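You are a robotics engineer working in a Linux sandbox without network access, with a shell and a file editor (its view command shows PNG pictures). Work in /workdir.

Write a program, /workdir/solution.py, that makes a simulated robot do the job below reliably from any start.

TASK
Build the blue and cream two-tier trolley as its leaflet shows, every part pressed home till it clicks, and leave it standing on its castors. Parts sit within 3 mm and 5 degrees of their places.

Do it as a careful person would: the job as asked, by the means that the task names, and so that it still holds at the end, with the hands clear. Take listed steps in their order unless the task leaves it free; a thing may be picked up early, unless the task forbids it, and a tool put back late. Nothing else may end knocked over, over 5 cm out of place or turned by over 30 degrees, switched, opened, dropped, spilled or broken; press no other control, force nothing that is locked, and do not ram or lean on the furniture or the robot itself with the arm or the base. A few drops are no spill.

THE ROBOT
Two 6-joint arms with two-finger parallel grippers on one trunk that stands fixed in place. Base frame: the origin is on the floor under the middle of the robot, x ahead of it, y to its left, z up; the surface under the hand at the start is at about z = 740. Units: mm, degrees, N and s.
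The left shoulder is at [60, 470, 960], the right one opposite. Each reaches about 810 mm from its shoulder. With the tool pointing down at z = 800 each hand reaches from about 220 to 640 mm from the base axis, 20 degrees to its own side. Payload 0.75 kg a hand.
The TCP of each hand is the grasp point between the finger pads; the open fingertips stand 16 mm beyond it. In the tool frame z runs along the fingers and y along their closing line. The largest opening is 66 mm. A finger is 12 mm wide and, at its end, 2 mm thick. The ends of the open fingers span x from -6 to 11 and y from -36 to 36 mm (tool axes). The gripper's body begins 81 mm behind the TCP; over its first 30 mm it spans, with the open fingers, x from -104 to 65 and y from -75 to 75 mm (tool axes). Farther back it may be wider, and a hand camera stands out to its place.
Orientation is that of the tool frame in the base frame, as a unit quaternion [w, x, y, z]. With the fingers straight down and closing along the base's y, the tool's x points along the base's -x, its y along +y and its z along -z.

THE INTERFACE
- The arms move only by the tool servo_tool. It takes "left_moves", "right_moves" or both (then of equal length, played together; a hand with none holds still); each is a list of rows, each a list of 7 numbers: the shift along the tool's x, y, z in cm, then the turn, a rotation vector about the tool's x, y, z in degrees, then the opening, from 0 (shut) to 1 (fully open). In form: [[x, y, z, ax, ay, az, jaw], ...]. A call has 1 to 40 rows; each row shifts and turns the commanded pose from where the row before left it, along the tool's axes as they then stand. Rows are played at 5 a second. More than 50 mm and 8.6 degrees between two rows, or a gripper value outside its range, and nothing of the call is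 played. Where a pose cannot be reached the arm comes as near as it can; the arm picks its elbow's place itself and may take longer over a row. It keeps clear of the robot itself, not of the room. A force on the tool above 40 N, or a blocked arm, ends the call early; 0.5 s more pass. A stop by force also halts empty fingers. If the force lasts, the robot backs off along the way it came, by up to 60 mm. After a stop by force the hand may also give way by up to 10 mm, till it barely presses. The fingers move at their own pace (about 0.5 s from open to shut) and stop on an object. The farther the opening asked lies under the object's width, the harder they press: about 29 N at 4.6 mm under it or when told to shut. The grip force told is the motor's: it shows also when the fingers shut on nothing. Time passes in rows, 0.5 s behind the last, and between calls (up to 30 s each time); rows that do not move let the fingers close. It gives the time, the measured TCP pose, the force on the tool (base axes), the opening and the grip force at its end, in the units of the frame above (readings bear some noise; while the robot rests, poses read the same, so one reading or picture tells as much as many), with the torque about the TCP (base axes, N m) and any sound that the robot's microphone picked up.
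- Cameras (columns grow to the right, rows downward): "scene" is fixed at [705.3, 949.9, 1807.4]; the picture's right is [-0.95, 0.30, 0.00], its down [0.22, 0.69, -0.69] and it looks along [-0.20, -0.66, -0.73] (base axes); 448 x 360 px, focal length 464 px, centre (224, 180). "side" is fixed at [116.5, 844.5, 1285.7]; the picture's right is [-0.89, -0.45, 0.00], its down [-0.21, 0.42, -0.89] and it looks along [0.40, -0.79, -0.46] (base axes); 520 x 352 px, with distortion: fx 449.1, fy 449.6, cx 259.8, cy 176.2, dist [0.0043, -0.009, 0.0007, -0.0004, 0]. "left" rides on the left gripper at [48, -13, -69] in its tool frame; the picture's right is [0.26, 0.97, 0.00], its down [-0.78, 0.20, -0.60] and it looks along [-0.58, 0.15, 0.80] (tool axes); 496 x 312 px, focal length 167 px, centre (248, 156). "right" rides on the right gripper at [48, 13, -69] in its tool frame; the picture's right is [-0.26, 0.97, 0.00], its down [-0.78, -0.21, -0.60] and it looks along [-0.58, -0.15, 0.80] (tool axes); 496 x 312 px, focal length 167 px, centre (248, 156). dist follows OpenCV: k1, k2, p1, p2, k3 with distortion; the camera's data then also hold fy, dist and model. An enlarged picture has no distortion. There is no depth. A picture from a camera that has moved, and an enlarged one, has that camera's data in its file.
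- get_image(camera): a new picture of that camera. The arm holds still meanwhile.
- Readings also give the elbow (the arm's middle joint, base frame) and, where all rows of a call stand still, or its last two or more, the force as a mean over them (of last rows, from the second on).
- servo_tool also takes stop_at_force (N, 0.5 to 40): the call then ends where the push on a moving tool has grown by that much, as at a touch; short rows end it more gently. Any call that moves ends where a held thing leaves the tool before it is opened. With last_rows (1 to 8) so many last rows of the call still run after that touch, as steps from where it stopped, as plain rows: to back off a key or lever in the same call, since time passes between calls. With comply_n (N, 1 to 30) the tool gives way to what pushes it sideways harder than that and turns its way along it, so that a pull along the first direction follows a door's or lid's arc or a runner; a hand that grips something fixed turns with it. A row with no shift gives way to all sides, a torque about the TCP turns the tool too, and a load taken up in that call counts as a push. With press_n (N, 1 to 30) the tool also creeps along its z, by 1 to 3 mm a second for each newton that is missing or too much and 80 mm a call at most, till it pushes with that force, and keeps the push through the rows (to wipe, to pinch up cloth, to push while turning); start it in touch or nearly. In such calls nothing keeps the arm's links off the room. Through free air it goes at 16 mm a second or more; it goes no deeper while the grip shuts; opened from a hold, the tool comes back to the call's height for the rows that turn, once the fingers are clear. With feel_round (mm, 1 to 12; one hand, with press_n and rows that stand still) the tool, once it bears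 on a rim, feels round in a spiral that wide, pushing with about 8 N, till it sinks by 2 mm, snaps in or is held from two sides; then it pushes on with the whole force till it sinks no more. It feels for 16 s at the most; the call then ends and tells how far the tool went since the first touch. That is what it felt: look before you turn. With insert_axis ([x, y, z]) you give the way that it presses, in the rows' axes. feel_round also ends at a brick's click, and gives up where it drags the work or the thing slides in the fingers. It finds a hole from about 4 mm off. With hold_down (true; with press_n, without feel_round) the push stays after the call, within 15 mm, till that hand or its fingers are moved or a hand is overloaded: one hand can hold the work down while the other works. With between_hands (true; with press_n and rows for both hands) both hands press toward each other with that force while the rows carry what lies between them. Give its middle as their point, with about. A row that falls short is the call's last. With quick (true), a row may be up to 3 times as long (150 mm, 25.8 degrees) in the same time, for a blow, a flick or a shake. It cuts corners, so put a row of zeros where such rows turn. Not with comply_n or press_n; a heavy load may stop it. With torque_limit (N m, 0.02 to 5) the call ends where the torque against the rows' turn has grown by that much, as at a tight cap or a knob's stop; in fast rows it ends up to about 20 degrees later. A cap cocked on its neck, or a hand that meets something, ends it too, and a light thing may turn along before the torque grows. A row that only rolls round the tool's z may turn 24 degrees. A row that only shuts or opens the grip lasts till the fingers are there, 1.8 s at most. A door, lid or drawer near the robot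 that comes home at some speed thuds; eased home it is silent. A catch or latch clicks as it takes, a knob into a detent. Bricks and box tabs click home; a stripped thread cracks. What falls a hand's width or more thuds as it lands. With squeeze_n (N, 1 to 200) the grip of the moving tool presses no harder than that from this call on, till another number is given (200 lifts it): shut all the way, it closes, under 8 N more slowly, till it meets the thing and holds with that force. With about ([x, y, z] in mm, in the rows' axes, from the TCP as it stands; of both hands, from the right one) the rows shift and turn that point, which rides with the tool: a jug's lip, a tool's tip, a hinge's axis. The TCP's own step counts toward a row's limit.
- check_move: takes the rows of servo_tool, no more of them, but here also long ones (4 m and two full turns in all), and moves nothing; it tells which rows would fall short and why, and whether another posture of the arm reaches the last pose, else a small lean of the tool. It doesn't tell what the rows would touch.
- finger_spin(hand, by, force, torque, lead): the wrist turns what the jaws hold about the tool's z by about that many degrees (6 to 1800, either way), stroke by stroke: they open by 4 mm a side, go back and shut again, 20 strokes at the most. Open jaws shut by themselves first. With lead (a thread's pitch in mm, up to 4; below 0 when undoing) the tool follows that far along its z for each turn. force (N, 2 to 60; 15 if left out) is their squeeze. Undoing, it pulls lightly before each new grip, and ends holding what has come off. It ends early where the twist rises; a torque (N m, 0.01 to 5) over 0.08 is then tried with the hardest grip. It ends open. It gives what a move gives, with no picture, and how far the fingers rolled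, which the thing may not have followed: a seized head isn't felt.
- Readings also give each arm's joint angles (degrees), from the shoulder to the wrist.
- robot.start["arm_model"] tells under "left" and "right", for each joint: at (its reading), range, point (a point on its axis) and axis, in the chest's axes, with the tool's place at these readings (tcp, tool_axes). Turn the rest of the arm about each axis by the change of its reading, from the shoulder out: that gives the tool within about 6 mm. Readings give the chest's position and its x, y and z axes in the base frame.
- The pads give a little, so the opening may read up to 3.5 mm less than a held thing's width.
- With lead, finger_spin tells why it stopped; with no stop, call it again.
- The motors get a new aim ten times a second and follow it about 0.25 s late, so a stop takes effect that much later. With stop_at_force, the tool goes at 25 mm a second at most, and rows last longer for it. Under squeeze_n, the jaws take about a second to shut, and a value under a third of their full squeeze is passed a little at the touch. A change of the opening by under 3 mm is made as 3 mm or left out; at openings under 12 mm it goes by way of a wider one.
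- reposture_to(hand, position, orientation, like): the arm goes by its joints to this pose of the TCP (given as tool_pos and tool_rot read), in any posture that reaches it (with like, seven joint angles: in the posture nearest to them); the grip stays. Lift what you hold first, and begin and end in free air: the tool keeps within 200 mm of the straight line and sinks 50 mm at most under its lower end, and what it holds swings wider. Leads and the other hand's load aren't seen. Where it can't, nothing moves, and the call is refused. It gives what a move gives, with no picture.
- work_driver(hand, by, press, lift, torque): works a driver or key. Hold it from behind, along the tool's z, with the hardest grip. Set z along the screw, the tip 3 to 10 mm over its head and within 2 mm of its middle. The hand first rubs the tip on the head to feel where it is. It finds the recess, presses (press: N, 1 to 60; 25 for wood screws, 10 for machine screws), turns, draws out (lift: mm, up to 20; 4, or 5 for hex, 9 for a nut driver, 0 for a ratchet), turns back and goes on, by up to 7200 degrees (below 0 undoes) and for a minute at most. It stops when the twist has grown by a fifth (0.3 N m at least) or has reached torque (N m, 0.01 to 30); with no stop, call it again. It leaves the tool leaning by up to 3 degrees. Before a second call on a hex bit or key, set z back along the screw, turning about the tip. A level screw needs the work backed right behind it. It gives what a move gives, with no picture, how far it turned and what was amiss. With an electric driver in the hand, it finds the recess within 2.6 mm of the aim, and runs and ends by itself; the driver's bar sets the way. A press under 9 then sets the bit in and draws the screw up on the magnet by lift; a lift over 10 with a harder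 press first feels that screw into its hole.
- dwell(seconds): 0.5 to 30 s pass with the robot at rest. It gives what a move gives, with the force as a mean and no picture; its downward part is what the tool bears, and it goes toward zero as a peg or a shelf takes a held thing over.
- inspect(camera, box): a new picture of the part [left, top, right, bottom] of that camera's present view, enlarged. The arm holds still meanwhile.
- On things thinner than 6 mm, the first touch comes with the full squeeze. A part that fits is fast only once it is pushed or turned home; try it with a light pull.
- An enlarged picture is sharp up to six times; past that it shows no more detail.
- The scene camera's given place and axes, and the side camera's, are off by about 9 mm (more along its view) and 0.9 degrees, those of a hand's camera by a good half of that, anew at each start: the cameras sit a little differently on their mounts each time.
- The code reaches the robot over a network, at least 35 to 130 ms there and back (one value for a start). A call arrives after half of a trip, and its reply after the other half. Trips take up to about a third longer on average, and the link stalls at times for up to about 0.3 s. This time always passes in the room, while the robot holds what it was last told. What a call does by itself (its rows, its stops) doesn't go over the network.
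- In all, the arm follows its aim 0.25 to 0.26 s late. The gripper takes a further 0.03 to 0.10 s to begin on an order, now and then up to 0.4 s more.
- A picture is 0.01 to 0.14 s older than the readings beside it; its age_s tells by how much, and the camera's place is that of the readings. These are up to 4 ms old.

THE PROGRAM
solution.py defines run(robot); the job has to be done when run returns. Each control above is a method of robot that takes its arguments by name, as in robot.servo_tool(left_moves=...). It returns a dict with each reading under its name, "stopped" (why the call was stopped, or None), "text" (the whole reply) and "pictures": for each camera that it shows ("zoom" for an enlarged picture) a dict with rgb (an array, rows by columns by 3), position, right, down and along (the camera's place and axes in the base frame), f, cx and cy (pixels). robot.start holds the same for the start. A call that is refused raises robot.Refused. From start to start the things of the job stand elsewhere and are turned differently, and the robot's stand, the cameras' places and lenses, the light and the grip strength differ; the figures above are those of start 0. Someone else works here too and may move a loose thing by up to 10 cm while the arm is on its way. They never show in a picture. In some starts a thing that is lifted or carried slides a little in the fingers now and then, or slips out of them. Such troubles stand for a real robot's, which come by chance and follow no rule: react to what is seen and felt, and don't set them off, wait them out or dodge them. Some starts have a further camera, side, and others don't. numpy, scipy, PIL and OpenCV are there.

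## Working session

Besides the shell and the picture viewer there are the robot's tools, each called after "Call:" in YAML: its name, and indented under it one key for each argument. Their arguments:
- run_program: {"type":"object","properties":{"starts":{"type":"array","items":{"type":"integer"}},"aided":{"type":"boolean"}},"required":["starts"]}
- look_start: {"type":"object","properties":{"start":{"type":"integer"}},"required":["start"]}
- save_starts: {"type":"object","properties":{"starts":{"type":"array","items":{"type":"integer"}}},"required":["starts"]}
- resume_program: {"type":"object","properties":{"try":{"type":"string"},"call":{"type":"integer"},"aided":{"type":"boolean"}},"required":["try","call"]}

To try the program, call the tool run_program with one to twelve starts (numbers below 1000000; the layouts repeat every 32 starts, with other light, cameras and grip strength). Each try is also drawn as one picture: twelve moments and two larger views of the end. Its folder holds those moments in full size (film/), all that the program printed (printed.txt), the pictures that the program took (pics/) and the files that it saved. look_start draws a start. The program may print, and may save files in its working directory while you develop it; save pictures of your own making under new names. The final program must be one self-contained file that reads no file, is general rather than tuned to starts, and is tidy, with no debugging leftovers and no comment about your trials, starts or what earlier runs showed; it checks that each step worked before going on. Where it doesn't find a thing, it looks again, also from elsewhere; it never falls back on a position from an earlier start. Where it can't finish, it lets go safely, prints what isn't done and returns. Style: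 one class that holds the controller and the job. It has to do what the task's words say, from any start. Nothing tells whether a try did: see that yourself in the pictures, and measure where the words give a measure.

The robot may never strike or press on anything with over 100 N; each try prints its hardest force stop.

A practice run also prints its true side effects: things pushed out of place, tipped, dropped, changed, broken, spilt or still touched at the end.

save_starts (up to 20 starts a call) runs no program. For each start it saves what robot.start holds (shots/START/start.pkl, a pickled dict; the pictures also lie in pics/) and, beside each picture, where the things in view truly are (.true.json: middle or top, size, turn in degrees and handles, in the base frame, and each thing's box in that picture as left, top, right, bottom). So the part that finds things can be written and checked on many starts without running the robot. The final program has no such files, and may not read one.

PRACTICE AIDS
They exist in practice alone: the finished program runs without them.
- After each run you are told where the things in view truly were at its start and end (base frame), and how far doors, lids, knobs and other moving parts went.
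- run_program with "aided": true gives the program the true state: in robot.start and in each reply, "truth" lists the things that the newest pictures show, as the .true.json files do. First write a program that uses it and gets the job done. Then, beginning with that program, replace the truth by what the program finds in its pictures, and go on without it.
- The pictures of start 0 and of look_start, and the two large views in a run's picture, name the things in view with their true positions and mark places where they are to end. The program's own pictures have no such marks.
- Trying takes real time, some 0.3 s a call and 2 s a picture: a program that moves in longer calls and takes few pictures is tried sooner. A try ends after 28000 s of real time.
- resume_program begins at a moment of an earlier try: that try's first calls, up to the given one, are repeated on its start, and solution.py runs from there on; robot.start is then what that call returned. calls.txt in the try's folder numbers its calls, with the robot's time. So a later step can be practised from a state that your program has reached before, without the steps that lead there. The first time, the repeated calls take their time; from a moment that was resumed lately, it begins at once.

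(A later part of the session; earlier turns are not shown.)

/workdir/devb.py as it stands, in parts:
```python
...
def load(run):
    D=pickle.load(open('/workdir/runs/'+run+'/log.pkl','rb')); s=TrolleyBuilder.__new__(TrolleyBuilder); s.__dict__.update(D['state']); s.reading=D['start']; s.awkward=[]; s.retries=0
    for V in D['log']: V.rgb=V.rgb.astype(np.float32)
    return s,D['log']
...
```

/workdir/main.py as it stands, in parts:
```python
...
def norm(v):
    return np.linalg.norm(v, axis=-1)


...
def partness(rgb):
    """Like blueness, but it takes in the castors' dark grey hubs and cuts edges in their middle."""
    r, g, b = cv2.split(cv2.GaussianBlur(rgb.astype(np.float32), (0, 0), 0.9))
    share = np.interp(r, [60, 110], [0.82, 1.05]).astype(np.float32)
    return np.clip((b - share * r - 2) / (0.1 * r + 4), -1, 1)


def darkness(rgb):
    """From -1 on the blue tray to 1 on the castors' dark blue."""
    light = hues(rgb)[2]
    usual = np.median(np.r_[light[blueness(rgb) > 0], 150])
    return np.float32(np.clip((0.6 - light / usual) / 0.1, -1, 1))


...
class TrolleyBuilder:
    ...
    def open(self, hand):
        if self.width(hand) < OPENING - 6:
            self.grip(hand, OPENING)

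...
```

Call:
run_program:
  starts: [75,77,81,82,97,100]
  aided: true

```text
start 75: the program ran to its end; ended at 2658 s after 2215 calls; force stops 0; side effects: none; picture: runs/060_start75/film.png
truly, at the start (base frame, mm): blue trolley tray middle [500.0, -40.0, 757.0], turned -90.0 degrees; blue castor middle [427.0, 326.0, 752.0], turned -64.0 degrees; blue castor middle [357.0, 431.0, 749.0], turned -135.0 degrees; blue castor middle [419.0, 424.0, 749.0], turned -180.0 degrees; blue castor middle [416.0, 179.0, 749.0], turned -106.0 degrees; cream tube middle [544.0, 349.0, 762.0], turned -68.0 degrees; cream tube middle [561.0, 307.0, 762.0], turned -68.0 degrees; cream tube middle [578.0, 265.0, 762.0], turned -68.0 degrees; cream tube middle [594.0, 223.0, 762.0], turned -68.0 degrees; cream trolley tray middle [466.0, -429.0, 757.0], turned 4.0 degrees; blue end cap middle [373.0, -99.0, 749.0], turned 39.0 degrees; blue end cap middle [535.0, 137.0, 749.0], turned 21.0 degrees; blue end cap middle [411.0, 285.0, 749.0], turned -64.0 degrees; blue end cap middle [337.0, 84.0, 749.0], turned 150.0 degrees; cap strip middle [320.0, -80.0, 747.0], turned -90.0 degrees; fourth blue castor wheel middle [426.0, 205.0, 756.0], turned to -11.5 degrees (shut 0.0, open 360.0)
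truly, at the end (base frame, mm): blue trolley tray middle [492.0, -42.0, 757.0], turned -90.0 degrees; blue castor middle [558.0, -459.0, 777.0], turned -72.0 degrees; blue castor middle [412.0, -181.0, 768.0], turned -2.0 degrees; blue castor middle [536.0, 45.0, 786.0], turned 175.0 degrees; cream tube middle [544.0, 349.0, 762.0], turned -68.0 degrees; cream tube middle [561.0, 307.0, 762.0], turned -68.0 degrees; cream tube middle [578.0, 265.0, 762.0], turned -68.0 degrees; cream tube middle [594.0, 223.0, 762.0], turned -68.0 degrees; cream trolley tray middle [471.0, -430.0, 757.0], turned 4.0 degrees; blue end cap middle [367.0, -269.0, 749.0], turned 71.0 degrees; blue end cap middle [447.0, 189.0, 749.0], turned 170.0 degrees; blue end cap middle [411.0, 285.0, 749.0], turned -64.0 degrees; blue end cap middle [452.0, -266.0, 749.0], turned 127.0 degrees; castor block middle [345.0, 270.0, 751.0], turned -90.0 degrees; third blue castor wheel middle [404.0, -181.0, 796.0], turned to -1.1 degrees (shut 0.0, open 360.0); third blue castor swivel middle [405.0, -181.0, 790.0], turned to 1.9 degrees (shut 0.0, open 360.0)
truly, parts that move: fourth blue castor wheel turns from 0 (shut) to 360 (open) degrees: -11.5 at the start, -93.2 to -11.5 on the way, -44.4 at the end; fourth blue castor swivel turns from 0 (shut) to 360 (open) degrees: -2.5 at the start, -8.7 to -2.4 on the way, -8.7 at the end; second blue castor wheel turns from 0 (shut) to 360 (open) degrees: -2.4 at the start, -55.2 to -2.1 on the way, -55.2 at the end; second blue castor swivel turns from 0 (shut) to 360 (open) degrees: 0.1 at the start, 0.1 to 5.9 on the way, 2.7 at the end; third blue castor wheel turns from 0 (shut) to 360 (open) degrees: -1.9 at the start, -1.9 to -1.1 on the way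, -1.1 at the end; third blue castor swivel turns from 0 (shut) to 360 (open) degrees: 0.3 at the start, 0 to 9.8 on the way, 1.9 at the end; first blue castor swivel turns from 0 (shut) to 360 (open) degrees: -1.4 at the start, -1.4 to 75.8 on the way, 68.7 at the end; first blue castor wheel turns from 0 (shut) to 360 (open) degrees: -1.9 at the start, -2.8 to -1.9 on the way, -2.4 at the end
Trouble: dropped for practice.
Trouble: dropped for practice.
Trouble: the fingers missed the stem.
Trouble: the fingers missed the stem.
Trouble: the fingers missed the stem.
Trouble: the fingers missed the stem.
Trouble: the fingers missed the stem.
Trouble: the fingers missed the stem.
Trouble: the fingers missed the stem.
Not done: castor 3, castor 4, turning over, tube 1, tube 2, tube 3, tube 4, the cream tray, pressing it home, cap 1, cap 2, cap 3, cap 4, the last check.

start 77: the program ran to its end; ended at 4677 s after 3955 calls; force stops 0; side effects: none; picture: runs/060_start77/film.png
truly, at the start (base frame, mm): blue trolley tray middle [450.0, 10.0, 757.0], turned -90.0 degrees; blue castor middle [496.0, 458.0, 749.0], turned 63.0 degrees; blue castor middle [334.0, -38.0, 752.0], turned 37.0 degrees; blue castor middle [335.0, 145.0, 749.0], turned -123.0 degrees; blue castor middle [374.0, 290.0, 749.0], turned -78.0 degrees; cream tube middle [516.0, 397.0, 762.0], turned -82.0 degrees; cream tube middle [522.0, 352.0, 762.0], turned -82.0 degrees; cream tube middle [528.0, 308.0, 762.0], turned -82.0 degrees; cream tube middle [535.0, 263.0, 762.0], turned -82.0 degrees; cream trolley tray middle [420.0, -331.0, 757.0], turned 7.0 degrees; blue end cap middle [343.0, -119.0, 749.0], turned 108.0 degrees; blue end cap middle [329.0,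 -165.0, 749.0], turned 62.0 degrees; blue end cap middle [560.0, -166.0, 749.0], turned 4.0 degrees; blue end cap middle [486.0, 197.0, 749.0], turned 51.0 degrees; third blue castor wheel middle [351.0, 169.0, 756.0], turned to -1.9 degrees (shut 0.0, open 360.0); third blue castor swivel middle [347.0, 164.0, 755.0], turned to 0.3 degrees (shut 0.0, open 360.0)
truly, at the end (base frame, mm): blue trolley tray middle [440.0, 15.0, 757.0], turned -89.0 degrees; blue castor middle [501.0, 110.0, 782.0], turned 113.0 degrees; blue castor middle [359.0, 154.0, 768.0], turned 1.0 degrees; blue castor middle [518.0, 156.0, 768.0], turned 1.0 degrees; cream tube middle [516.0, 397.0, 762.0], turned -82.0 degrees; cream tube middle [522.0, 352.0, 762.0], turned -82.0 degrees; cream tube middle [528.0, 308.0, 762.0], turned -82.0 degrees; cream tube middle [535.0, 263.0, 762.0], turned -82.0 degrees; cream trolley tray middle [420.0, -331.0, 757.0], turned 7.0 degrees; blue end cap middle [386.0, 271.0, 749.0], turned 32.0 degrees; blue end cap middle [624.0, -314.0, 749.0], turned 69.0 degrees; blue end cap middle [623.0, -396.0, 749.0], turned -10.0 degrees; blue end cap middle [378.0, 425.0, 749.0], turned 170.0 degrees; castor block middle [295.0, 320.0, 751.0], turned -90.0 degrees; third blue castor wheel middle [350.0, 154.0, 796.0], turned to -1.7 degrees (shut 0.0, open 360.0); third blue castor swivel middle [352.0, 154.0, 790.0], turned to 0.8 degrees (shut 0.0, open 360.0)
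truly, parts that move: third blue castor wheel turns from 0 (shut) to 360 (open) degrees: -1.9 at the start, -1.9 to -1.7 on the way, -1.7 at the end; third blue castor swivel turns from 0 (shut) to 360 (open) degrees: 0.3 at the start, -0.1 to 5 on the way, 0.8 at the end; second blue castor wheel turns from 0 (shut) to 360 (open) degrees: -3.4 at the start, -3.4 to 6.9 on the way, 6.8 at the end; second blue castor swivel turns from 0 (shut) to 360 (open) degrees: -0.9 at the start, -1.2 to 79 on the way, 69.8 at the end; fourth blue castor swivel turns from 0 (shut) to 360 (open) degrees: 0.3 at the start, -18.3 to 1.1 on the way, -16.7 at the end; fourth blue castor wheel turns from 0 (shut) to 360 (open) degrees: -2.8 at the start, -2.8 to 342.4 on the way, 342.4 at the end; first blue castor wheel turns from 0 (shut) to 360 (open) degrees: -3.5 at the start, -3.5 to -3.1 on the way, -3.1 at the end; first blue castor swivel turns from 0 (shut) to 360 (open) degrees: 0 at the start, -1.9 to 5 on the way, -1.9 at the end
Trouble: dropped for practice.
Trouble: dropped for practice.
Trouble: no further castor is to be found.
Trouble: no further castor is to be found.
Trouble: no further castor is to be found.
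Trouble: no further castor is to be found.
Trouble: no further castor is to be found.
Trouble: the castor has moved.
Trouble: no further castor is to be found.
Not done: castor 4, turning over, tube 1, tube 2, tube 3, tube 4, the cream tray, pressing it home, cap 1, cap 2, cap 3, cap 4, the last check.

start 81: the program ran to its end; ended at 3546 s after 2581 calls; force stops 1, the hardest at 54 N; side effects: trolley cap0 is still touched; picture: runs/060_start81/film.png
truly, at the start (base frame, mm): blue trolley tray middle [550.0, 60.0, 757.0], turned -90.0 degrees; blue castor middle [351.0, 521.0, 749.0], turned -162.0 degrees; blue castor middle [668.0, 475.0, 749.0], turned 40.0 degrees; blue castor middle [398.0, 218.0, 752.0], turned -122.0 degrees; blue castor middle [418.0, 517.0, 749.0], turned -121.0 degrees; cream tube middle [544.0, 435.0, 762.0], turned -84.0 degrees; cream tube middle [550.0, 391.0, 762.0], turned -83.0 degrees; cream tube middle [556.0, 346.0, 762.0], turned -83.0 degrees; cream tube middle [561.0, 302.0, 762.0], turned -83.0 degrees; cream trolley tray middle [642.0, -313.0, 757.0], turned 66.0 degrees; blue end cap middle [318.0, 271.0, 749.0], turned -116.0 degrees; blue end cap middle [428.0, 126.0, 749.0], turned -44.0 degrees; blue end cap middle [374.0, -148.0, 749.0], turned 157.0 degrees; blue end cap middle [394.0, 132.0, 749.0], turned -82.0 degrees; third blue castor swivel middle [383.0, 235.0, 752.0], turned to 3.8 degrees (shut 0.0, open 360.0); third blue castor wheel middle [379.0, 240.0, 752.0], turned to 26.4 degrees (shut 0.0, open 360.0)
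truly, at the end (base frame, mm): blue trolley tray middle [495.0, 1.0, 792.0], turned -94.0 degrees; blue castor middle [584.0, 135.0, 781.0], turned 176.0 degrees; blue castor middle [425.0, 147.0, 781.0], turned -125.0 degrees; cream tube middle [584.0, 135.0, 883.0], turned -165.0 degrees; cream tube middle [406.0, -133.0, 883.0], turned -8.0 degrees; cream tube middle [425.0, 147.0, 883.0], turned -158.0 degrees; cream tube middle [564.0, -144.0, 883.0], turned 93.0 degrees; cream trolley tray middle [495.0, 1.0, 974.0], turned 86.0 degrees; blue end cap middle [303.0, 223.0, 1324.0], turned 43.0 degrees; blue end cap middle [406.0, -133.0, 993.0], turned -88.0 degrees; blue end cap middle [564.0, -144.0, 993.0], turned -63.0 degrees; blue end cap middle [584.0, 135.0, 993.0], turned 46.0 degrees; fourth blue castor swivel middle [407.0, -139.0, 760.0], turned to 266.2 degrees (shut 0.0, open 360.0)
truly, parts that move: third blue castor swivel turns from 0 (shut) to 360 (open) degrees: 3.8 at the start, -32.2 to 122.4 on the way, 105.8 at the end; third blue castor wheel turns from 0 (shut) to 360 (open) degrees: 26.4 at the start, -727.2 to 42.5 on the way, -726.3 at the end; first blue castor wheel turns from 0 (shut) to 360 (open) degrees: -3.5 at the start, -1519.1 to 31.9 on the way, -1490.8 at the end; first blue castor swivel turns from 0 (shut) to 360 (open) degrees: 0 at the start, -306.5 to 9.5 on the way, -304.8 at the end; second blue castor wheel turns from 0 (shut) to 360 (open) degrees: 2.1 at the start, -1331.7 to 22.5 on the way, -1279.7 at the end; second blue castor swivel turns from 0 (shut) to 360 (open) degrees: 0 at the start, -83.2 to 103.9 on the way, 98.9 at the end; fourth blue castor wheel turns from 0 (shut) to 360 (open) degrees: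 -2.8 at the start, -927.6 to 15.1 on the way, -842.5 at the end; fourth blue castor swivel turns from 0 (shut) to 360 (open) degrees: 0.3 at the start, -3.2 to 297.2 on the way, 266.2 at the end
Trouble: dropped for practice.
Trouble: dropped for practice.
Trouble: a castor's socket can't be reached.
Trouble: the load slipped out of the left hand.
Trouble: dropped for practice.
Trouble: dropped for practice.
Trouble: dropped for practice.
Trouble: the right hand lost its load or met something.
Trouble: a cap didn't click.
Trouble: there is no free place on the table.
Trouble: there is no free place on the table.
Trouble: there is no free place on the table.
Trouble: there is no free place on the table.
Trouble: there is no free place on the table.
Trouble: there is no free place on the table.
Trouble: there is no free place on the table.
Trouble: there is no free place on the table.
Trouble: there is no free place on the table.
Trouble: there is no free place on the table.
Trouble: there is no free place on the table.
Trouble: there is no free place on the table.
Trouble: there is no free place on the table.
Not done: cap 4, the last check.

start 82: the program ran to its end; ended at 3671 s after 2796 calls; force stops 0; side effects: none; picture: runs/060_start82/film.png
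truly, at the start (base frame, mm): blue trolley tray middle [500.0, 60.0, 757.0], turned -90.0 degrees; blue castor middle [627.0, 411.0, 749.0], turned -84.0 degrees; blue castor middle [337.0, 532.0, 749.0], turned -133.0 degrees; blue castor middle [457.0, 246.0, 749.0], turned -18.0 degrees; blue castor middle [467.0, 507.0, 749.0], turned 45.0 degrees; cream tube middle [496.0, 439.0, 762.0], turned -89.0 degrees; cream tube middle [497.0, 394.0, 762.0], turned -89.0 degrees; cream tube middle [498.0, 349.0, 762.0], turned -89.0 degrees; cream tube middle [499.0, 304.0, 762.0], turned -89.0 degrees; cream trolley tray middle [412.0, -321.0, 757.0], turned 78.0 degrees; blue end cap middle [374.0, 177.0, 749.0], turned -126.0 degrees; blue end cap middle [382.0, 106.0, 749.0], turned -176.0 degrees; blue end cap middle [309.0, 167.0, 749.0], turned -100.0 degrees; blue end cap middle [377.0, -45.0, 749.0], turned 179.0 degrees; cap strip middle [320.0, 20.0, 747.0], turned -90.0 degrees; third blue castor wheel middle [430.0, 254.0, 756.0], turned to -1.9 degrees (shut 0.0, open 360.0)
truly, at the end (base frame, mm): blue trolley tray middle [466.0, 45.0, 792.0], turned -91.0 degrees; blue castor middle [543.0, -96.0, 781.0], turned 179.0 degrees; cream tube middle [549.0, 184.0, 883.0], turned 180.0 degrees; cream tube middle [624.0, -46.0, 746.0], turned -176.0 degrees; cream tube middle [384.0, -93.0, 883.0], turned 17.0 degrees; cream tube middle [543.0, -96.0, 883.0], turned -29.0 degrees; cream trolley tray middle [412.0, -321.0, 757.0], turned 78.0 degrees; blue end cap middle [400.0, 499.0, 749.0], turned 10.0 degrees; blue end cap middle [574.0, -322.0, 749.0], turned -172.0 degrees; blue end cap middle [282.0, 164.0, 749.0], turned 130.0 degrees; blue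 end cap middle [531.0, -385.0, 749.0], turned 155.0 degrees; castor block middle [345.0, 370.0, 751.0], turned -90.0 degrees; tube rest middle [497.0, 372.0, 751.0], turned -89.0 degrees; second blue castor swivel middle [384.0, 190.0, 760.0], turned to -139.7 degrees (shut 0.0, open 360.0); second blue castor wheel middle [382.0, 190.0, 753.0], turned to 431.8 degrees (shut 0.0, open 360.0)
truly, parts that move: third blue castor wheel turns from 0 (shut) to 360 (open) degrees: -1.9 at the start, -157.9 to 15.1 on the way, -140.8 at the end; third blue castor swivel turns from 0 (shut) to 360 (open) degrees: 0.3 at the start, -15.3 to 11.2 on the way, -15.1 at the end; fourth blue castor wheel turns from 0 (shut) to 360 (open) degrees: -2.8 at the start, -93.8 to -2.6 on the way, -54.4 at the end; second blue castor swivel turns from 0 (shut) to 360 (open) degrees: 0.3 at the start, -150.8 to 75.2 on the way, -139.7 at the end; fourth blue castor swivel turns from 0 (shut) to 360 (open) degrees: 0.3 at the start, -30 to 2 on the way, -22.1 at the end; first blue castor wheel turns from 0 (shut) to 360 (open) degrees: -3.5 at the start, -71.4 to -3.2 on the way, -37 at the end; first blue castor swivel turns from 0 (shut) to 360 (open) degrees: 0 at the start, -12.9 to 0.8 on the way, -12.9 at the end; second blue castor wheel turns from 0 (shut) to 360 (open) degrees: -1.9 at the start, -81 to 431.8 on the way, 431.8 at the end
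Trouble: dropped for practice.
Trouble: dropped for practice.
Trouble: the blue tray is not to be seen.
Trouble: a part isn't where it was in the fingers.
Trouble: the castor has moved.
Trouble: no further castor is to be found.
Trouble: dropped for practice.
Trouble: no further tube is to be found.
Trouble: the tube has moved.
Trouble: the fingers missed the tube.
Trouble: the tube has moved.
Trouble: the fingers missed the tube.
Trouble: the fingers missed the tube.
Trouble: the fingers missed the tube.
Not done: tube 4, the cream tray, pressing it home, cap 1, cap 2, cap 3, cap 4, the last check.

start 97: the program ran to its end; ended at 2794 s after 2122 calls; force stops 0; side effects: none; picture: runs/060_start97/film.png
truly, at the start (base frame, mm): blue trolley tray middle [500.0, 60.0, 757.0], turned -90.0 degrees; blue castor middle [392.0, 41.0, 748.0], turned 101.0 degrees; blue castor middle [374.0, 124.0, 749.0], turned 84.0 degrees; blue castor middle [413.0, 280.0, 749.0], turned -38.0 degrees; blue castor middle [420.0, 445.0, 749.0], turned 81.0 degrees; cream tube middle [612.0, 453.0, 762.0], turned -92.0 degrees; cream tube middle [610.0, 408.0, 762.0], turned -92.0 degrees; cream tube middle [608.0, 363.0, 762.0], turned -92.0 degrees; cream tube middle [606.0, 318.0, 762.0], turned -92.0 degrees; cream trolley tray middle [454.0, -360.0, 757.0], turned -89.0 degrees; blue end cap middle [286.0, 284.0, 749.0], turned -118.0 degrees; blue end cap middle [383.0, 221.0, 749.0], turned 78.0 degrees; blue end cap middle [374.0, -39.0, 749.0], turned -48.0 degrees; blue end cap middle [591.0, 247.0, 749.0], turned 62.0 degrees; first blue castor wheel middle [377.0, 17.0, 756.0], turned to 2.9 degrees (shut 0.0, open 360.0); first blue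 castor swivel middle [380.0, 22.0, 754.0], turned to 1.4 degrees (shut 0.0, open 360.0)
truly, at the end (base frame, mm): blue trolley tray middle [462.0, 8.0, 792.0], turned -89.0 degrees; blue castor middle [545.0, -130.0, 781.0], turned 178.0 degrees; cream tube middle [539.0, 150.0, 883.0], turned 23.0 degrees; cream tube middle [612.0, -4.0, 746.0], turned -168.0 degrees; cream tube middle [386.0, -134.0, 883.0], turned 171.0 degrees; cream tube middle [545.0, -130.0, 883.0], turned -123.0 degrees; cream trolley tray middle [454.0, -360.0, 757.0], turned -89.0 degrees; blue end cap middle [286.0, 284.0, 749.0], turned -118.0 degrees; blue end cap middle [311.0, -280.0, 749.0], turned -111.0 degrees; blue end cap middle [318.0, -216.0, 749.0], turned -11.0 degrees; blue end cap middle [443.0, 319.0, 749.0], turned -158.0 degrees; castor block middle [344.0, 370.0, 751.0], turned -91.0 degrees; fourth blue castor swivel middle [386.0, 148.0, 760.0], turned to 55.4 degrees (shut 0.0, open 360.0); fourth blue castor wheel middle [388.0, 149.0, 753.0], turned to 140.8 degrees (shut 0.0, open 360.0)
truly, parts that move: first blue castor wheel turns from 0 (shut) to 360 (open) degrees: 2.9 at the start, -0.8 to 613.4 on the way, 597.9 at the end; first blue castor swivel turns from 0 (shut) to 360 (open) degrees: 1.4 at the start, -82 to 10.9 on the way, 3.2 at the end; second blue castor wheel turns from 0 (shut) to 360 (open) degrees: 1.1 at the start, -76.2 to 51.2 on the way, -39 at the end; second blue castor swivel turns from 0 (shut) to 360 (open) degrees: 1.4 at the start, -6.7 to 7.8 on the way, 6.5 at the end; third blue castor wheel turns from 0 (shut) to 360 (open) degrees: -1.4 at the start, -89.2 to -1.4 on the way, -50.6 at the end; third blue castor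 swivel turns from 0 (shut) to 360 (open) degrees: 0 at the start, -25.1 to 0 on the way, -17.5 at the end; fourth blue castor wheel turns from 0 (shut) to 360 (open) degrees: -2.8 at the start, -10.9 to 166.6 on the way, 140.8 at the end; fourth blue castor swivel turns from 0 (shut) to 360 (open) degrees: 0.3 at the start, -1.1 to 67.4 on the way, 55.4 at the end
Trouble: dropped for practice.
Trouble: dropped for practice.
Trouble: a part could not be handed over.
Trouble: a part could not be handed over.
Trouble: dropped for practice.
Trouble: a tube can't be reached.
Trouble: a tube can't be reached.
Trouble: a tube can't be reached.
Trouble: a tube can't be reached.
Trouble: a tube can't be reached.
Trouble: a tube can't be reached.
Trouble: a tube can't be reached.
Not done: tube 4, the cream tray, pressing it home, cap 1, cap 2, cap 3, cap 4, the last check.

start 100: the program ran to its end; ended at 5387 s after 4299 calls; force stops 0; side effects: none; picture: runs/060_start100/film.png
truly, at the start (base frame, mm): blue trolley tray middle [550.0, 60.0, 757.0], turned -90.0 degrees; blue castor middle [390.0, 528.0, 749.0], turned 162.0 degrees; blue castor middle [522.0, 520.0, 749.0], turned -163.0 degrees; blue castor middle [374.0, 175.0, 749.0], turned -168.0 degrees; cream tube middle [565.0, 437.0, 762.0], turned -82.0 degrees; cream tube middle [571.0, 393.0, 762.0], turned -82.0 degrees; cream tube middle [577.0, 348.0, 762.0], turned -82.0 degrees; cream tube middle [583.0, 304.0, 762.0], turned -82.0 degrees; cream trolley tray middle [503.0, -370.0, 757.0], turned -112.0 degrees; blue end cap middle [656.0, 240.0, 749.0], turned -97.0 degrees; blue end cap middle [469.0, -155.0, 749.0], turned -70.0 degrees; blue end cap middle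 [390.0, -142.0, 749.0], turned -101.0 degrees; blue end cap middle [422.0, 7.0, 749.0], turned -105.0 degrees; third blue castor wheel middle [401.0, 182.0, 756.0], turned to -1.9 degrees (shut 0.0, open 360.0); third blue castor swivel middle [395.0, 180.0, 755.0], turned to 0.3 degrees (shut 0.0, open 360.0); cap strip middle [370.0, 20.0, 747.0], turned -90.0 degrees
truly, at the end (base frame, mm): blue trolley tray middle [495.0, 5.0, 792.0], turned -94.0 degrees; blue castor middle [425.0, 149.0, 781.0], turned 74.0 degrees; blue castor middle [407.0, -130.0, 781.0], turned -94.0 degrees; cream tube middle [425.0, 149.0, 883.0], turned 52.0 degrees; cream tube middle [583.0, 139.0, 883.0], turned 10.0 degrees; cream tube middle [407.0, -130.0, 883.0], turned 128.0 degrees; cream tube middle [566.0, -140.0, 883.0], turned 87.0 degrees; cream trolley tray middle [495.0, 5.0, 974.0], turned -94.0 degrees; blue end cap middle [407.0, -130.0, 993.0], turned 96.0 degrees; blue end cap middle [566.0, -140.0, 993.0], turned -126.0 degrees; blue end cap middle [425.0, 149.0, 993.0], turned 113.0 degrees; blue end cap middle [583.0, 139.0, 993.0], turned 143.0 degrees; castor block middle [395.0, 370.0, 751.0], turned -90.0 degrees; tube rest middle [573.0, 370.0, 751.0], turned -82.0 degrees; second blue castor swivel middle [421.0, 144.0, 760.0], turned to 21.9 degrees (shut 0.0, open 360.0)
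truly, parts that move: third blue castor wheel turns from 0 (shut) to 360 (open) degrees: -1.9 at the start, -309.3 to -1.9 on the way, -309.3 at the end; third blue castor swivel turns from 0 (shut) to 360 (open) degrees: 0.3 at the start, -2.3 to 101.6 on the way, 89.9 at the end; fourth blue castor swivel turns from 0 (shut) to 360 (open) degrees: -0 at the start, -16.3 to 2.7 on the way, -9.6 at the end; first blue castor wheel turns from 0 (shut) to 360 (open) degrees: -3.5 at the start, -92.3 to -3.1 on the way, -87 at the end; first blue castor swivel turns from 0 (shut) to 360 (open) degrees: 0 at the start, -35.6 to 0 on the way, -15.7 at the end; second blue castor wheel turns from 0 (shut) to 360 (open) degrees: -1.9 at the start, -11.1 to 406.1 on the way, 406.1 at the end; second blue castor swivel turns from 0 (shut) to 360 (open) degrees: 0.3 at the start, 0.3 to 91.8 on the way, 21.9 at the end; fourth blue castor wheel turns from 0 (shut) to 360 (open) degrees: -6.5 at the start, -135.7 to -5.3 on the way, -132.3 at the end
Trouble: dropped for practice.
Trouble: dropped for practice.
Trouble: no further castor is to be found.
Trouble: no further castor is to be found.
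Trouble: no further castor is to be found.
Trouble: no further castor is to be found.
Trouble: dropped for practice.
Trouble: the left hand lost its load or met something.
Trouble: a tube's socket can't be reached.
Trouble: dropped for practice.
Trouble: dropped for practice.
The trolley is built.
```

```bash
cd /workdir; for s in 75 77 100; do echo "=== $s"; grep -E "DROP|TROUBLE|thing (blue|cream)|MARK|examine castor|took|last look" runs/060_start$s/notes.txt | awk '/DROP/{f=1} f' | grep -v "last look cap\|took cap" | cut -c1-110 | head -42; done
```

```text
=== 75
[177 t222 v43] DROP castor blue [520.88  45.62 839.23]
[180 t227 v43] TROUBLE dropped for practice
[229 t283 v56] examine castor True 1.57 [406.21 322.51 752.02] [-0.9  -0.43 -0.01] [ 0.    0.02 -1.  ]
[242 t297 v60] last look castor 0.91 0.92 125.1 [-20.68  30.27 109.07  -0.48  40.7  -46.89]
[249 t308 v60] took stem [10.6]
[270 t341 v63] examine castor True 1.9 [376.29  56.45 755.25] [0.17 0.84 0.52] [-0.98  0.22 -0.03]
[274 t346 v64] last look castor 0.86 0.95 14.47 [ 55.75  48.81  76.9   16.34  31.64 143.69]
[281 t356 v64] took stem [10.6]
[318 t416 v67] MARK castor 1 1
[328 t427 v70] examine castor True 1.9 [368.94 444.7  755.19] [0.6  0.61 0.51] [-0.72  0.7   0.01]
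[333 t435 v71] last look castor 0.75 0.74 23.06 [-30.15  22.95 142.5  -97.45 -33.94  25.01]
[336 t440 v71] took stem [10.6]
[352 t468 v71] DROP castor cream [ 539.48 -401.44  822.89]
[355 t472 v71] TROUBLE dropped for practice
[404 t528 v84] examine castor True 1.91 [436.35 424.55 754.57] [0.86 0.01 0.51] [-0.02  1.    0.03]
[408 t533 v85] last look castor 0.7 0.66 41.24 [-11.75  24.68 145.8  -16.35 -30.74   3.5 ]
[410 t537 v85] took stem [10.6]
[449 t598 v88] MARK castor 2 2
[566 t759 v110] MARK making room 2
[658 t856 v138] thing cream [ 561.42 -479.71  752.5 ] 904 45.01
[667 t866 v141] thing blue [ 447.11 -162.66  784.  ] 1908 60.0
[667 t866 v141] thing blue [403.19 -70.75 784.  ] 128 62.42
[667 t866 v141] thing blue [539.83  58.49 784.  ] 1516 47.5
[667 t866 v141] thing blue [563.78  88.05 784.  ] 148 54.25
[708 t911 v153] examine castor True 1.45 [ 554.18 -468.28  755.58] [ 0.11 -0.85  0.52] [0.99 0.14 0.02]
[708 t911 v153] thing cream [ 557.93 -418.15  752.5 ] 328 68.83
[721 t925 v157] last look castor 0.58 0.69 8.35 [ 16.26  47.24  81.68 -37.    59.72 -61.38]
[725 t932 v157] took stem [0.0]
[725 t932 v157] TROUBLE the fingers missed the stem
[774 t992 v170] examine castor False 1.23 [539.86  64.4  783.05] [ 0.22  0.97 -0.1 ] [-0.13 -0.07 -0.99]
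[801 t1026 v179] thing blue [543.3   67.46 784.  ] 652 34.96
[812 t1041 v182] examine castor False 1.21 [537.4   65.35 784.73] [ 0.36  0.93 -0.09] [ 0.07 -0.13 -0.99]
[822 t1053 v185] examine castor False 0.94 [537.86  65.27 788.24] [0.35 0.78 0.51] [-0.93  0.3   0.18]
[850 t1088 v194] examine castor False 1.27 [ 553.59 -467.65  757.62] [ 0.16 -0.89  0.43] [ 0.99  0.17 -0.01]
[861 t1100 v197] examine castor False 1.35 [ 553.81 -467.79  756.73] [ 0.14 -0.86  0.49] [ 0.99  0.16 -0.01]
[871 t1110 v200] examine castor False 1.3 [ 553.6  -467.77  757.72] [ 0.15 -0.9   0.4 ] [0.99 0.17 0.01]
[960 t1206 v228] thing cream [ 560.54 -480.61  752.5 ] 832 43.0
[969 t1216 v231] thing blue [ 445.85 -162.46  784.  ] 1860 61.25
[969 t1216 v231] thing blue [403.31 -72.   784.  ] 116 63.22
[969 t1216 v231] thing blue [539.61  57.18 784.  ] 1432 46.73
[969 t1216 v231] thing blue [563.89  87.89 784.  ] 152 58.16
[1011 t1262 v243] examine castor True 1.47 [ 554.09 -468.05  755.56] [ 0.13 -0.85  0.51] [0.99 0.16 0.01]
=== 77
[201 t252 v50] DROP castor blue [464.03 -26.27 834.41]
[204 t256 v50] TROUBLE dropped for practice
[253 t313 v63] examine castor True 1.83 [344.56 158.84 755.26] [0.46 0.72 0.52] [-0.83  0.56 -0.03]
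[258 t321 v64] last look castor 0.73 0.79 32.77 [67.59 61.44 51.23 -6.69 36.52  8.67]
[265 t332 v64] took stem [10.8]
[300 t388 v67] MARK castor 1 1
[311 t400 v70] examine castor True 1.69 [370.21 305.52 754.55] [-0.19  0.83  0.53] [-0.98 -0.21 -0.02]
[315 t408 v71] last look castor 0.79 0.77 21.72 [ -38.27   36.93  101.24   16.67   63.09 -156.88]
[322 t419 v71] took stem [10.8]
[339 t451 v71] DROP castor cream [ 376.32 -351.77  824.69]
[342 t455 v71] TROUBLE dropped for practice
[401 t524 v87] examine castor True 1.83 [488.01 438.23 754.72] [-0.39 -0.76  0.52] [ 0.88 -0.47 -0.04]
[405 t529 v88] last look castor 0.87 0.92 11.47 [ 10.31  47.46  81.86 -25.51  71.59 -45.48]
[412 t539 v88] took stem [10.8]
[449 t600 v91] MARK castor 2 2
[578 t778 v116] took lump [18.3]
[614 t833 v120] MARK making room 2
[716 t944 v151] thing cream [ 436.44 -390.81  752.5 ] 996 67.0
[726 t958 v154] thing blue [471.44  88.09 784.  ] 1340 75.81
[726 t958 v154] thing blue [405.09 127.18 784.  ] 684 71.56
[726 t958 v154] thing blue [516.19 144.75 784.  ] 128 40.48
[737 t971 v157] examine castor True 1.65 [ 433.46 -390.61  756.95] [0.17 0.83 0.53] [-0.98  0.19  0.01]
[741 t976 v158] last look castor 0.8 0.85 2.92 [ 13.63  28.76 111.57   1.32  38.52 -72.64]
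[748 t987 v158] took wheel [22.6]
[768 t1014 v161] examine castor True 1.58 [ 277.47 -196.62  753.59] [-0.96  0.29 -0.02] [0.29 0.95 0.08]
[772 t1019 v162] last look castor 0.79 0.9 6.09 [ 46.94  26.37 117.75  15.49  39.93  45.6 ]
[778 t1028 v162] took wheel [22.6]
[794 t1050 v165] examine castor True 1.92 [ 335.39 -199.09  754.08] [ 0.82 -0.28  0.51] [ 0.34  0.94 -0.04]
[798 t1054 v166] last look castor 0.81 0.91 18.41 [ 57.74  27.46 119.27 -35.22  32.34 100.29]
[805 t1065 v166] took stem [11.2]
[851 t1137 v169] MARK castor 3 3
[873 t1161 v175] examine castor False 1.19 [480.74  99.69 784.09] [-0.99 -0.15  0.04] [0.03 0.05 1.  ]
[1005 t1308 v215] thing blue [475.71  95.8  784.  ] 1364 78.01
[1035 t1340 v224] examine castor False 0.96 [480.6   99.87 784.56] [-0.69 -0.44  0.58] [ 0.55 -0.84  0.02]
[1120 t1437 v250] thing blue [472.66  94.56 784.  ] 1196 65.73
[1157 t1477 v262] examine castor False 1.25 [480.53  99.64 783.8 ] [-0.99 -0.15 -0.01] [-0.03  0.12  0.99]
[1233 t1565 v285] thing blue [475.14  95.63 784.  ] 1336 68.28
[1233 t1565 v285] TROUBLE no further castor is to be found
[1281 t1621 v298] examine castor False 0.94 [480.21  99.55 784.16] [-0.98 -0.16 -0.12] [-0.11 -0.1   0.99]
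[1411 t1768 v338] thing blue [368.18 -94.91 784.  ] 132 0.0
[1411 t1768 v338] thing blue [475.42  95.29 784.  ] 1344 71.07
[1411 t1768 v338] thing blue [497.56 128.44 784.  ] 108 0.0
=== 100
[176 t230 v42] DROP castor blue [557.2   92.96 850.35]
[179 t234 v42] TROUBLE dropped for practice
[228 t291 v55] examine castor True 1.85 [400.35 526.97 755.04] [ 0.82 -0.25  0.52] [0.29 0.96 0.01]
[232 t297 v56] last look castor 0.76 0.81 154.32 [ 25.05  22.12 145.82  56.13 -29.05 -16.18]
[239 t308 v56] took stem [10.8]
[262 t339 v59] examine castor True 1.91 [ 347.03 -150.73  754.66] [ 0.22 -0.83  0.51] [0.96 0.27 0.02]
[275 t354 v63] last look castor 0.77 0.76 11.03 [ 59.04  49.24  77.24 -21.13  77.76 142.32]
[282 t365 v63] took stem [10.8]
[320 t427 v66] MARK castor 1 1
[331 t438 v69] examine castor True 1.81 [532.41 531.66 754.83] [0.81 0.27 0.52] [-0.32  0.95  0.02]
[344 t453 v73] last look castor 0.85 0.97 54.66 [  1.81  31.91 110.07  27.62  20.92 -38.86]
[348 t460 v73] took stem [10.8]
[364 t487 v73] DROP castor cream [ 449.42 -350.67  801.74]
[367 t492 v73] TROUBLE dropped for practice
[460 t602 v100] examine castor True 1.82 [682.1  142.1  755.68] [0.86 0.   0.51] [ 0.    1.   -0.01]
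[464 t608 v101] last look castor 0.81 0.72 110.08 [-30.94  66.07  42.2    9.57  40.64 -31.18]
[471 t619 v101] took stem [10.4]
[490 t646 v104] examine castor True 1.67 [377.78 182.79 755.05] [0.2  0.88 0.43] [-0.96  0.27 -0.1 ]
[494 t652 v105] last look castor 0.85 0.96 11.69 [ -53.25   45.28   83.38   18.74   67.39 -138.72]
[501 t663 v105] took stem [10.4]
[537 t724 v108] MARK castor 2 2
[709 t969 v139] took fitted castor [22.7, 22.7]
[716 t982 v140] MARK making room 2
[816 t1090 v171] thing cream [ 496.   -404.25  752.5 ] 1236 59.9
[826 t1103 v174] thing blue [413.9   42.65 784.  ] 3264 54.06
[826 t1103 v174] thing blue [409.37   6.68 784.  ] 152 67.0
[826 t1103 v174] thing blue [553.55  96.56 784.  ] 1120 70.65
[857 t1138 v183] examine castor True 1.8 [ 493.21 -401.77  754.37] [ 0.25 -0.97 -0.02] [ 0.03  0.02 -1.  ]
[861 t1144 v184] last look castor 0.92 0.91 34.28 [10.52 35.72 97.35  0.29 48.1  84.65]
[868 t1154 v184] took stem [10.8]
[885 t1179 v187] examine castor True 1.84 [ 346.76 -380.27  754.7 ] [-0.37 -0.78  0.51] [ 0.91 -0.42  0.03]
[889 t1185 v188] last look castor 0.87 0.98 9.34 [ 30.34  35.37 108.25 -17.73  64.42 -23.3 ]
[896 t1196 v188] took stem [10.8]
[940 t1264 v191] MARK castor 3 3
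[961 t1287 v197] examine castor False 1.12 [422.    50.65 784.5 ] [-0.73  0.68 -0.12] [ 0.1  -0.06 -0.99]
[972 t1300 v200] examine castor False 1.14 [423.49  50.82 785.7 ] [-0.66  0.74 -0.1 ] [ 0.07 -0.07 -1.  ]
[1038 t1371 v220] examine castor False 0.61 [396.28  31.56 786.73] [ 0.25  0.96 -0.12] [ 0.07 -0.14 -0.99]
[1114 t1460 v243] thing blue [415.2   58.63 784.  ] 2608 59.3
[1114 t1460 v243] thing blue [529.38 121.88 784.  ] 1544 65.48
[1234 t1600 v281] thing blue [ 561.19 -129.85  784.  ] 108 47.91
[1234 t1600 v281] thing blue [416.03  58.72 784.  ] 2648 59.01
[1234 t1600 v281] thing blue [530.5  120.82 784.  ] 1372 68.0
```

```bash
cd /workdir && cat > tmp/ev.py <<'E'
import sys
from devb import *
ims=[]
for a in sys.argv[1:]:
    run,vs=a.split(':'); s,L=load(run)
    for v in vs.split(','):
        V=L[int(v)]; e=np.minimum(partness(V.rgb),darkness(V.rgb))
        im=np.clip(255*(np.clip(V.rgb,0,255)/255)**.7,0,255).astype(np.uint8)
        ev=np.dstack([((e+1)*127).astype(np.uint8)]*3)
        ims.append(np.vstack([cv2.resize(im,(400,252)),cv2.resize(ev,(400,252))]))
cv2.imwrite('tmp/o.png',np.hstack(ims)[...,::-1])
E
./py tmp/ev.py 060_start75:167,153 060_start77:172 060_start100:194
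```

```text
bash: 19362 Killed                     ./py tmp/ev.py 060_start75:167,153 060_start77:172 060_start100:194
```

View /workdir/tmp/o.png

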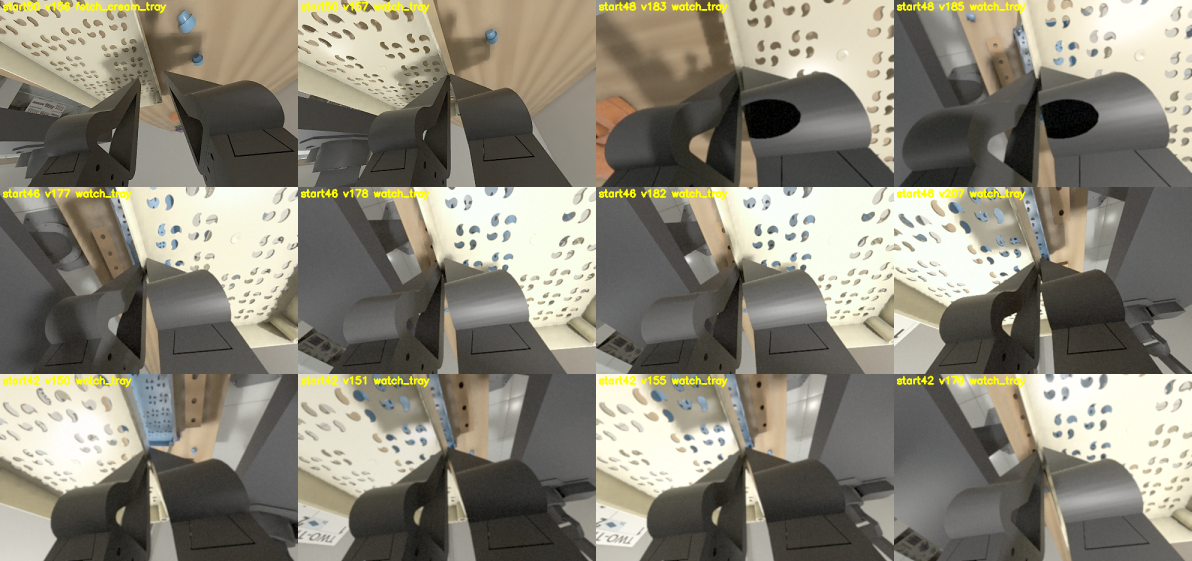

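```bash
cd /workdir && cat > tmp/ex.py <<'E'
# extracts the close views of castors on trays into tmp/ontray.pkl
import sys
from devb import *
out=[]
for run in sys.argv[1:]:
    D=pickle.load(open('runs/'+run+'/log.pkl','rb')); L=D['log']; seen=[]
    for line in open('runs/'+run+'/notes.txt'):
        if 'examine' in line:
            v=int(line.split(' v')[1].split(']')[0]); p=np.array([float(x) for x in line.split('[')[2].split(']')[0].split()])
            if (p[2]>775 or 'False' in line) and sum(norm(p-q)<25 for q in seen)<2:
                seen.append(p); out.append((run,v,p,line.split('] ')[1][:24],[V for V in L[v-3:v] if V.tag=='measure']))
    del D,L
pickle.dump(out,open('tmp/ontray.pkl','wb'))
for i,o in enumerate(out): print(i,*o[:4],len(o[4]))
E
./py tmp/ex.py 060_start75 060_start77 060_start81 060_start82 060_start97 060_start100
cat > tmp/ev.py <<'E'
import sys
from devb import *
O=pickle.load(open('tmp/ontray.pkl','rb')); ims=[]
for a in sys.argv[1:]:
    V=O[int(a)][4][0]; rgb=V.rgb.astype(np.float32); e=np.minimum(partness(rgb),darkness(rgb))
    im=np.clip(255*(rgb/255)**.7,0,255).astype(np.uint8); ev=np.dstack([((e+1)*127).astype(np.uint8)]*3)
    ims.append(np.vstack([cv2.resize(im,(320,202)),cv2.resize(ev,(320,202))]))
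cv2.imwrite('tmp/o.png',np.hstack(ims)[...,::-1])
E
```

```text
0 060_start75 170 [539.86  64.4  783.05] examine castor False 1.2 3
1 060_start75 173 [533.39  64.17 782.84] examine cap False 1.09 [ 3
2 060_start75 194 [ 553.59 -467.65  757.62] examine castor False 1.2 3
3 060_start75 197 [ 553.81 -467.79  756.73] examine castor False 1.3 3
4 060_start77 175 [480.74  99.69 784.09] examine castor False 1.1 3
5 060_start77 178 [480.4  105.38 785.65] examine cap False 1.05 [ 3
6 060_start81 205 [466.14  12.48 788.82] examine castor True 1.46 3
7 060_start81 446 [528.61 -73.37 968.47] examine cap True 1.73 [5 3
8 060_start81 476 [562.85 109.82 974.17] examine cap True 1.61 [5 3
9 060_start82 173 [425.27  14.28 787.85] examine castor False 1.1 3
10 060_start82 176 [433.64  12.84 787.02] examine castor False 1.1 3
11 060_start82 254 [433.74 196.05 789.12] examine castor False 0.8 3
12 060_start82 275 [563.39   9.16 775.89] examine castor True 1.52 3
13 060_start97 220 [505.12 193.69 784.42] examine castor True 1.39 3
14 060_start100 194 [416.21  47.22 785.19] examine cap False 1.27 [ 3
15 060_start100 197 [422.    50.65 784.5 ] examine castor False 1.1 3
16 060_start100 220 [396.28  31.56 786.73] examine castor False 0.6 3
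17 060_start100 1044 [555.05  29.13 969.31] examine cap True 1.79 [5 3
18 060_start100 1052 [515.07  91.63 969.86] examine cap True 1.84 [5 3
```

```bash
cd /workdir && ./py tmp/ev.py 0 4 14 9 2
```

```text
(no output)
```

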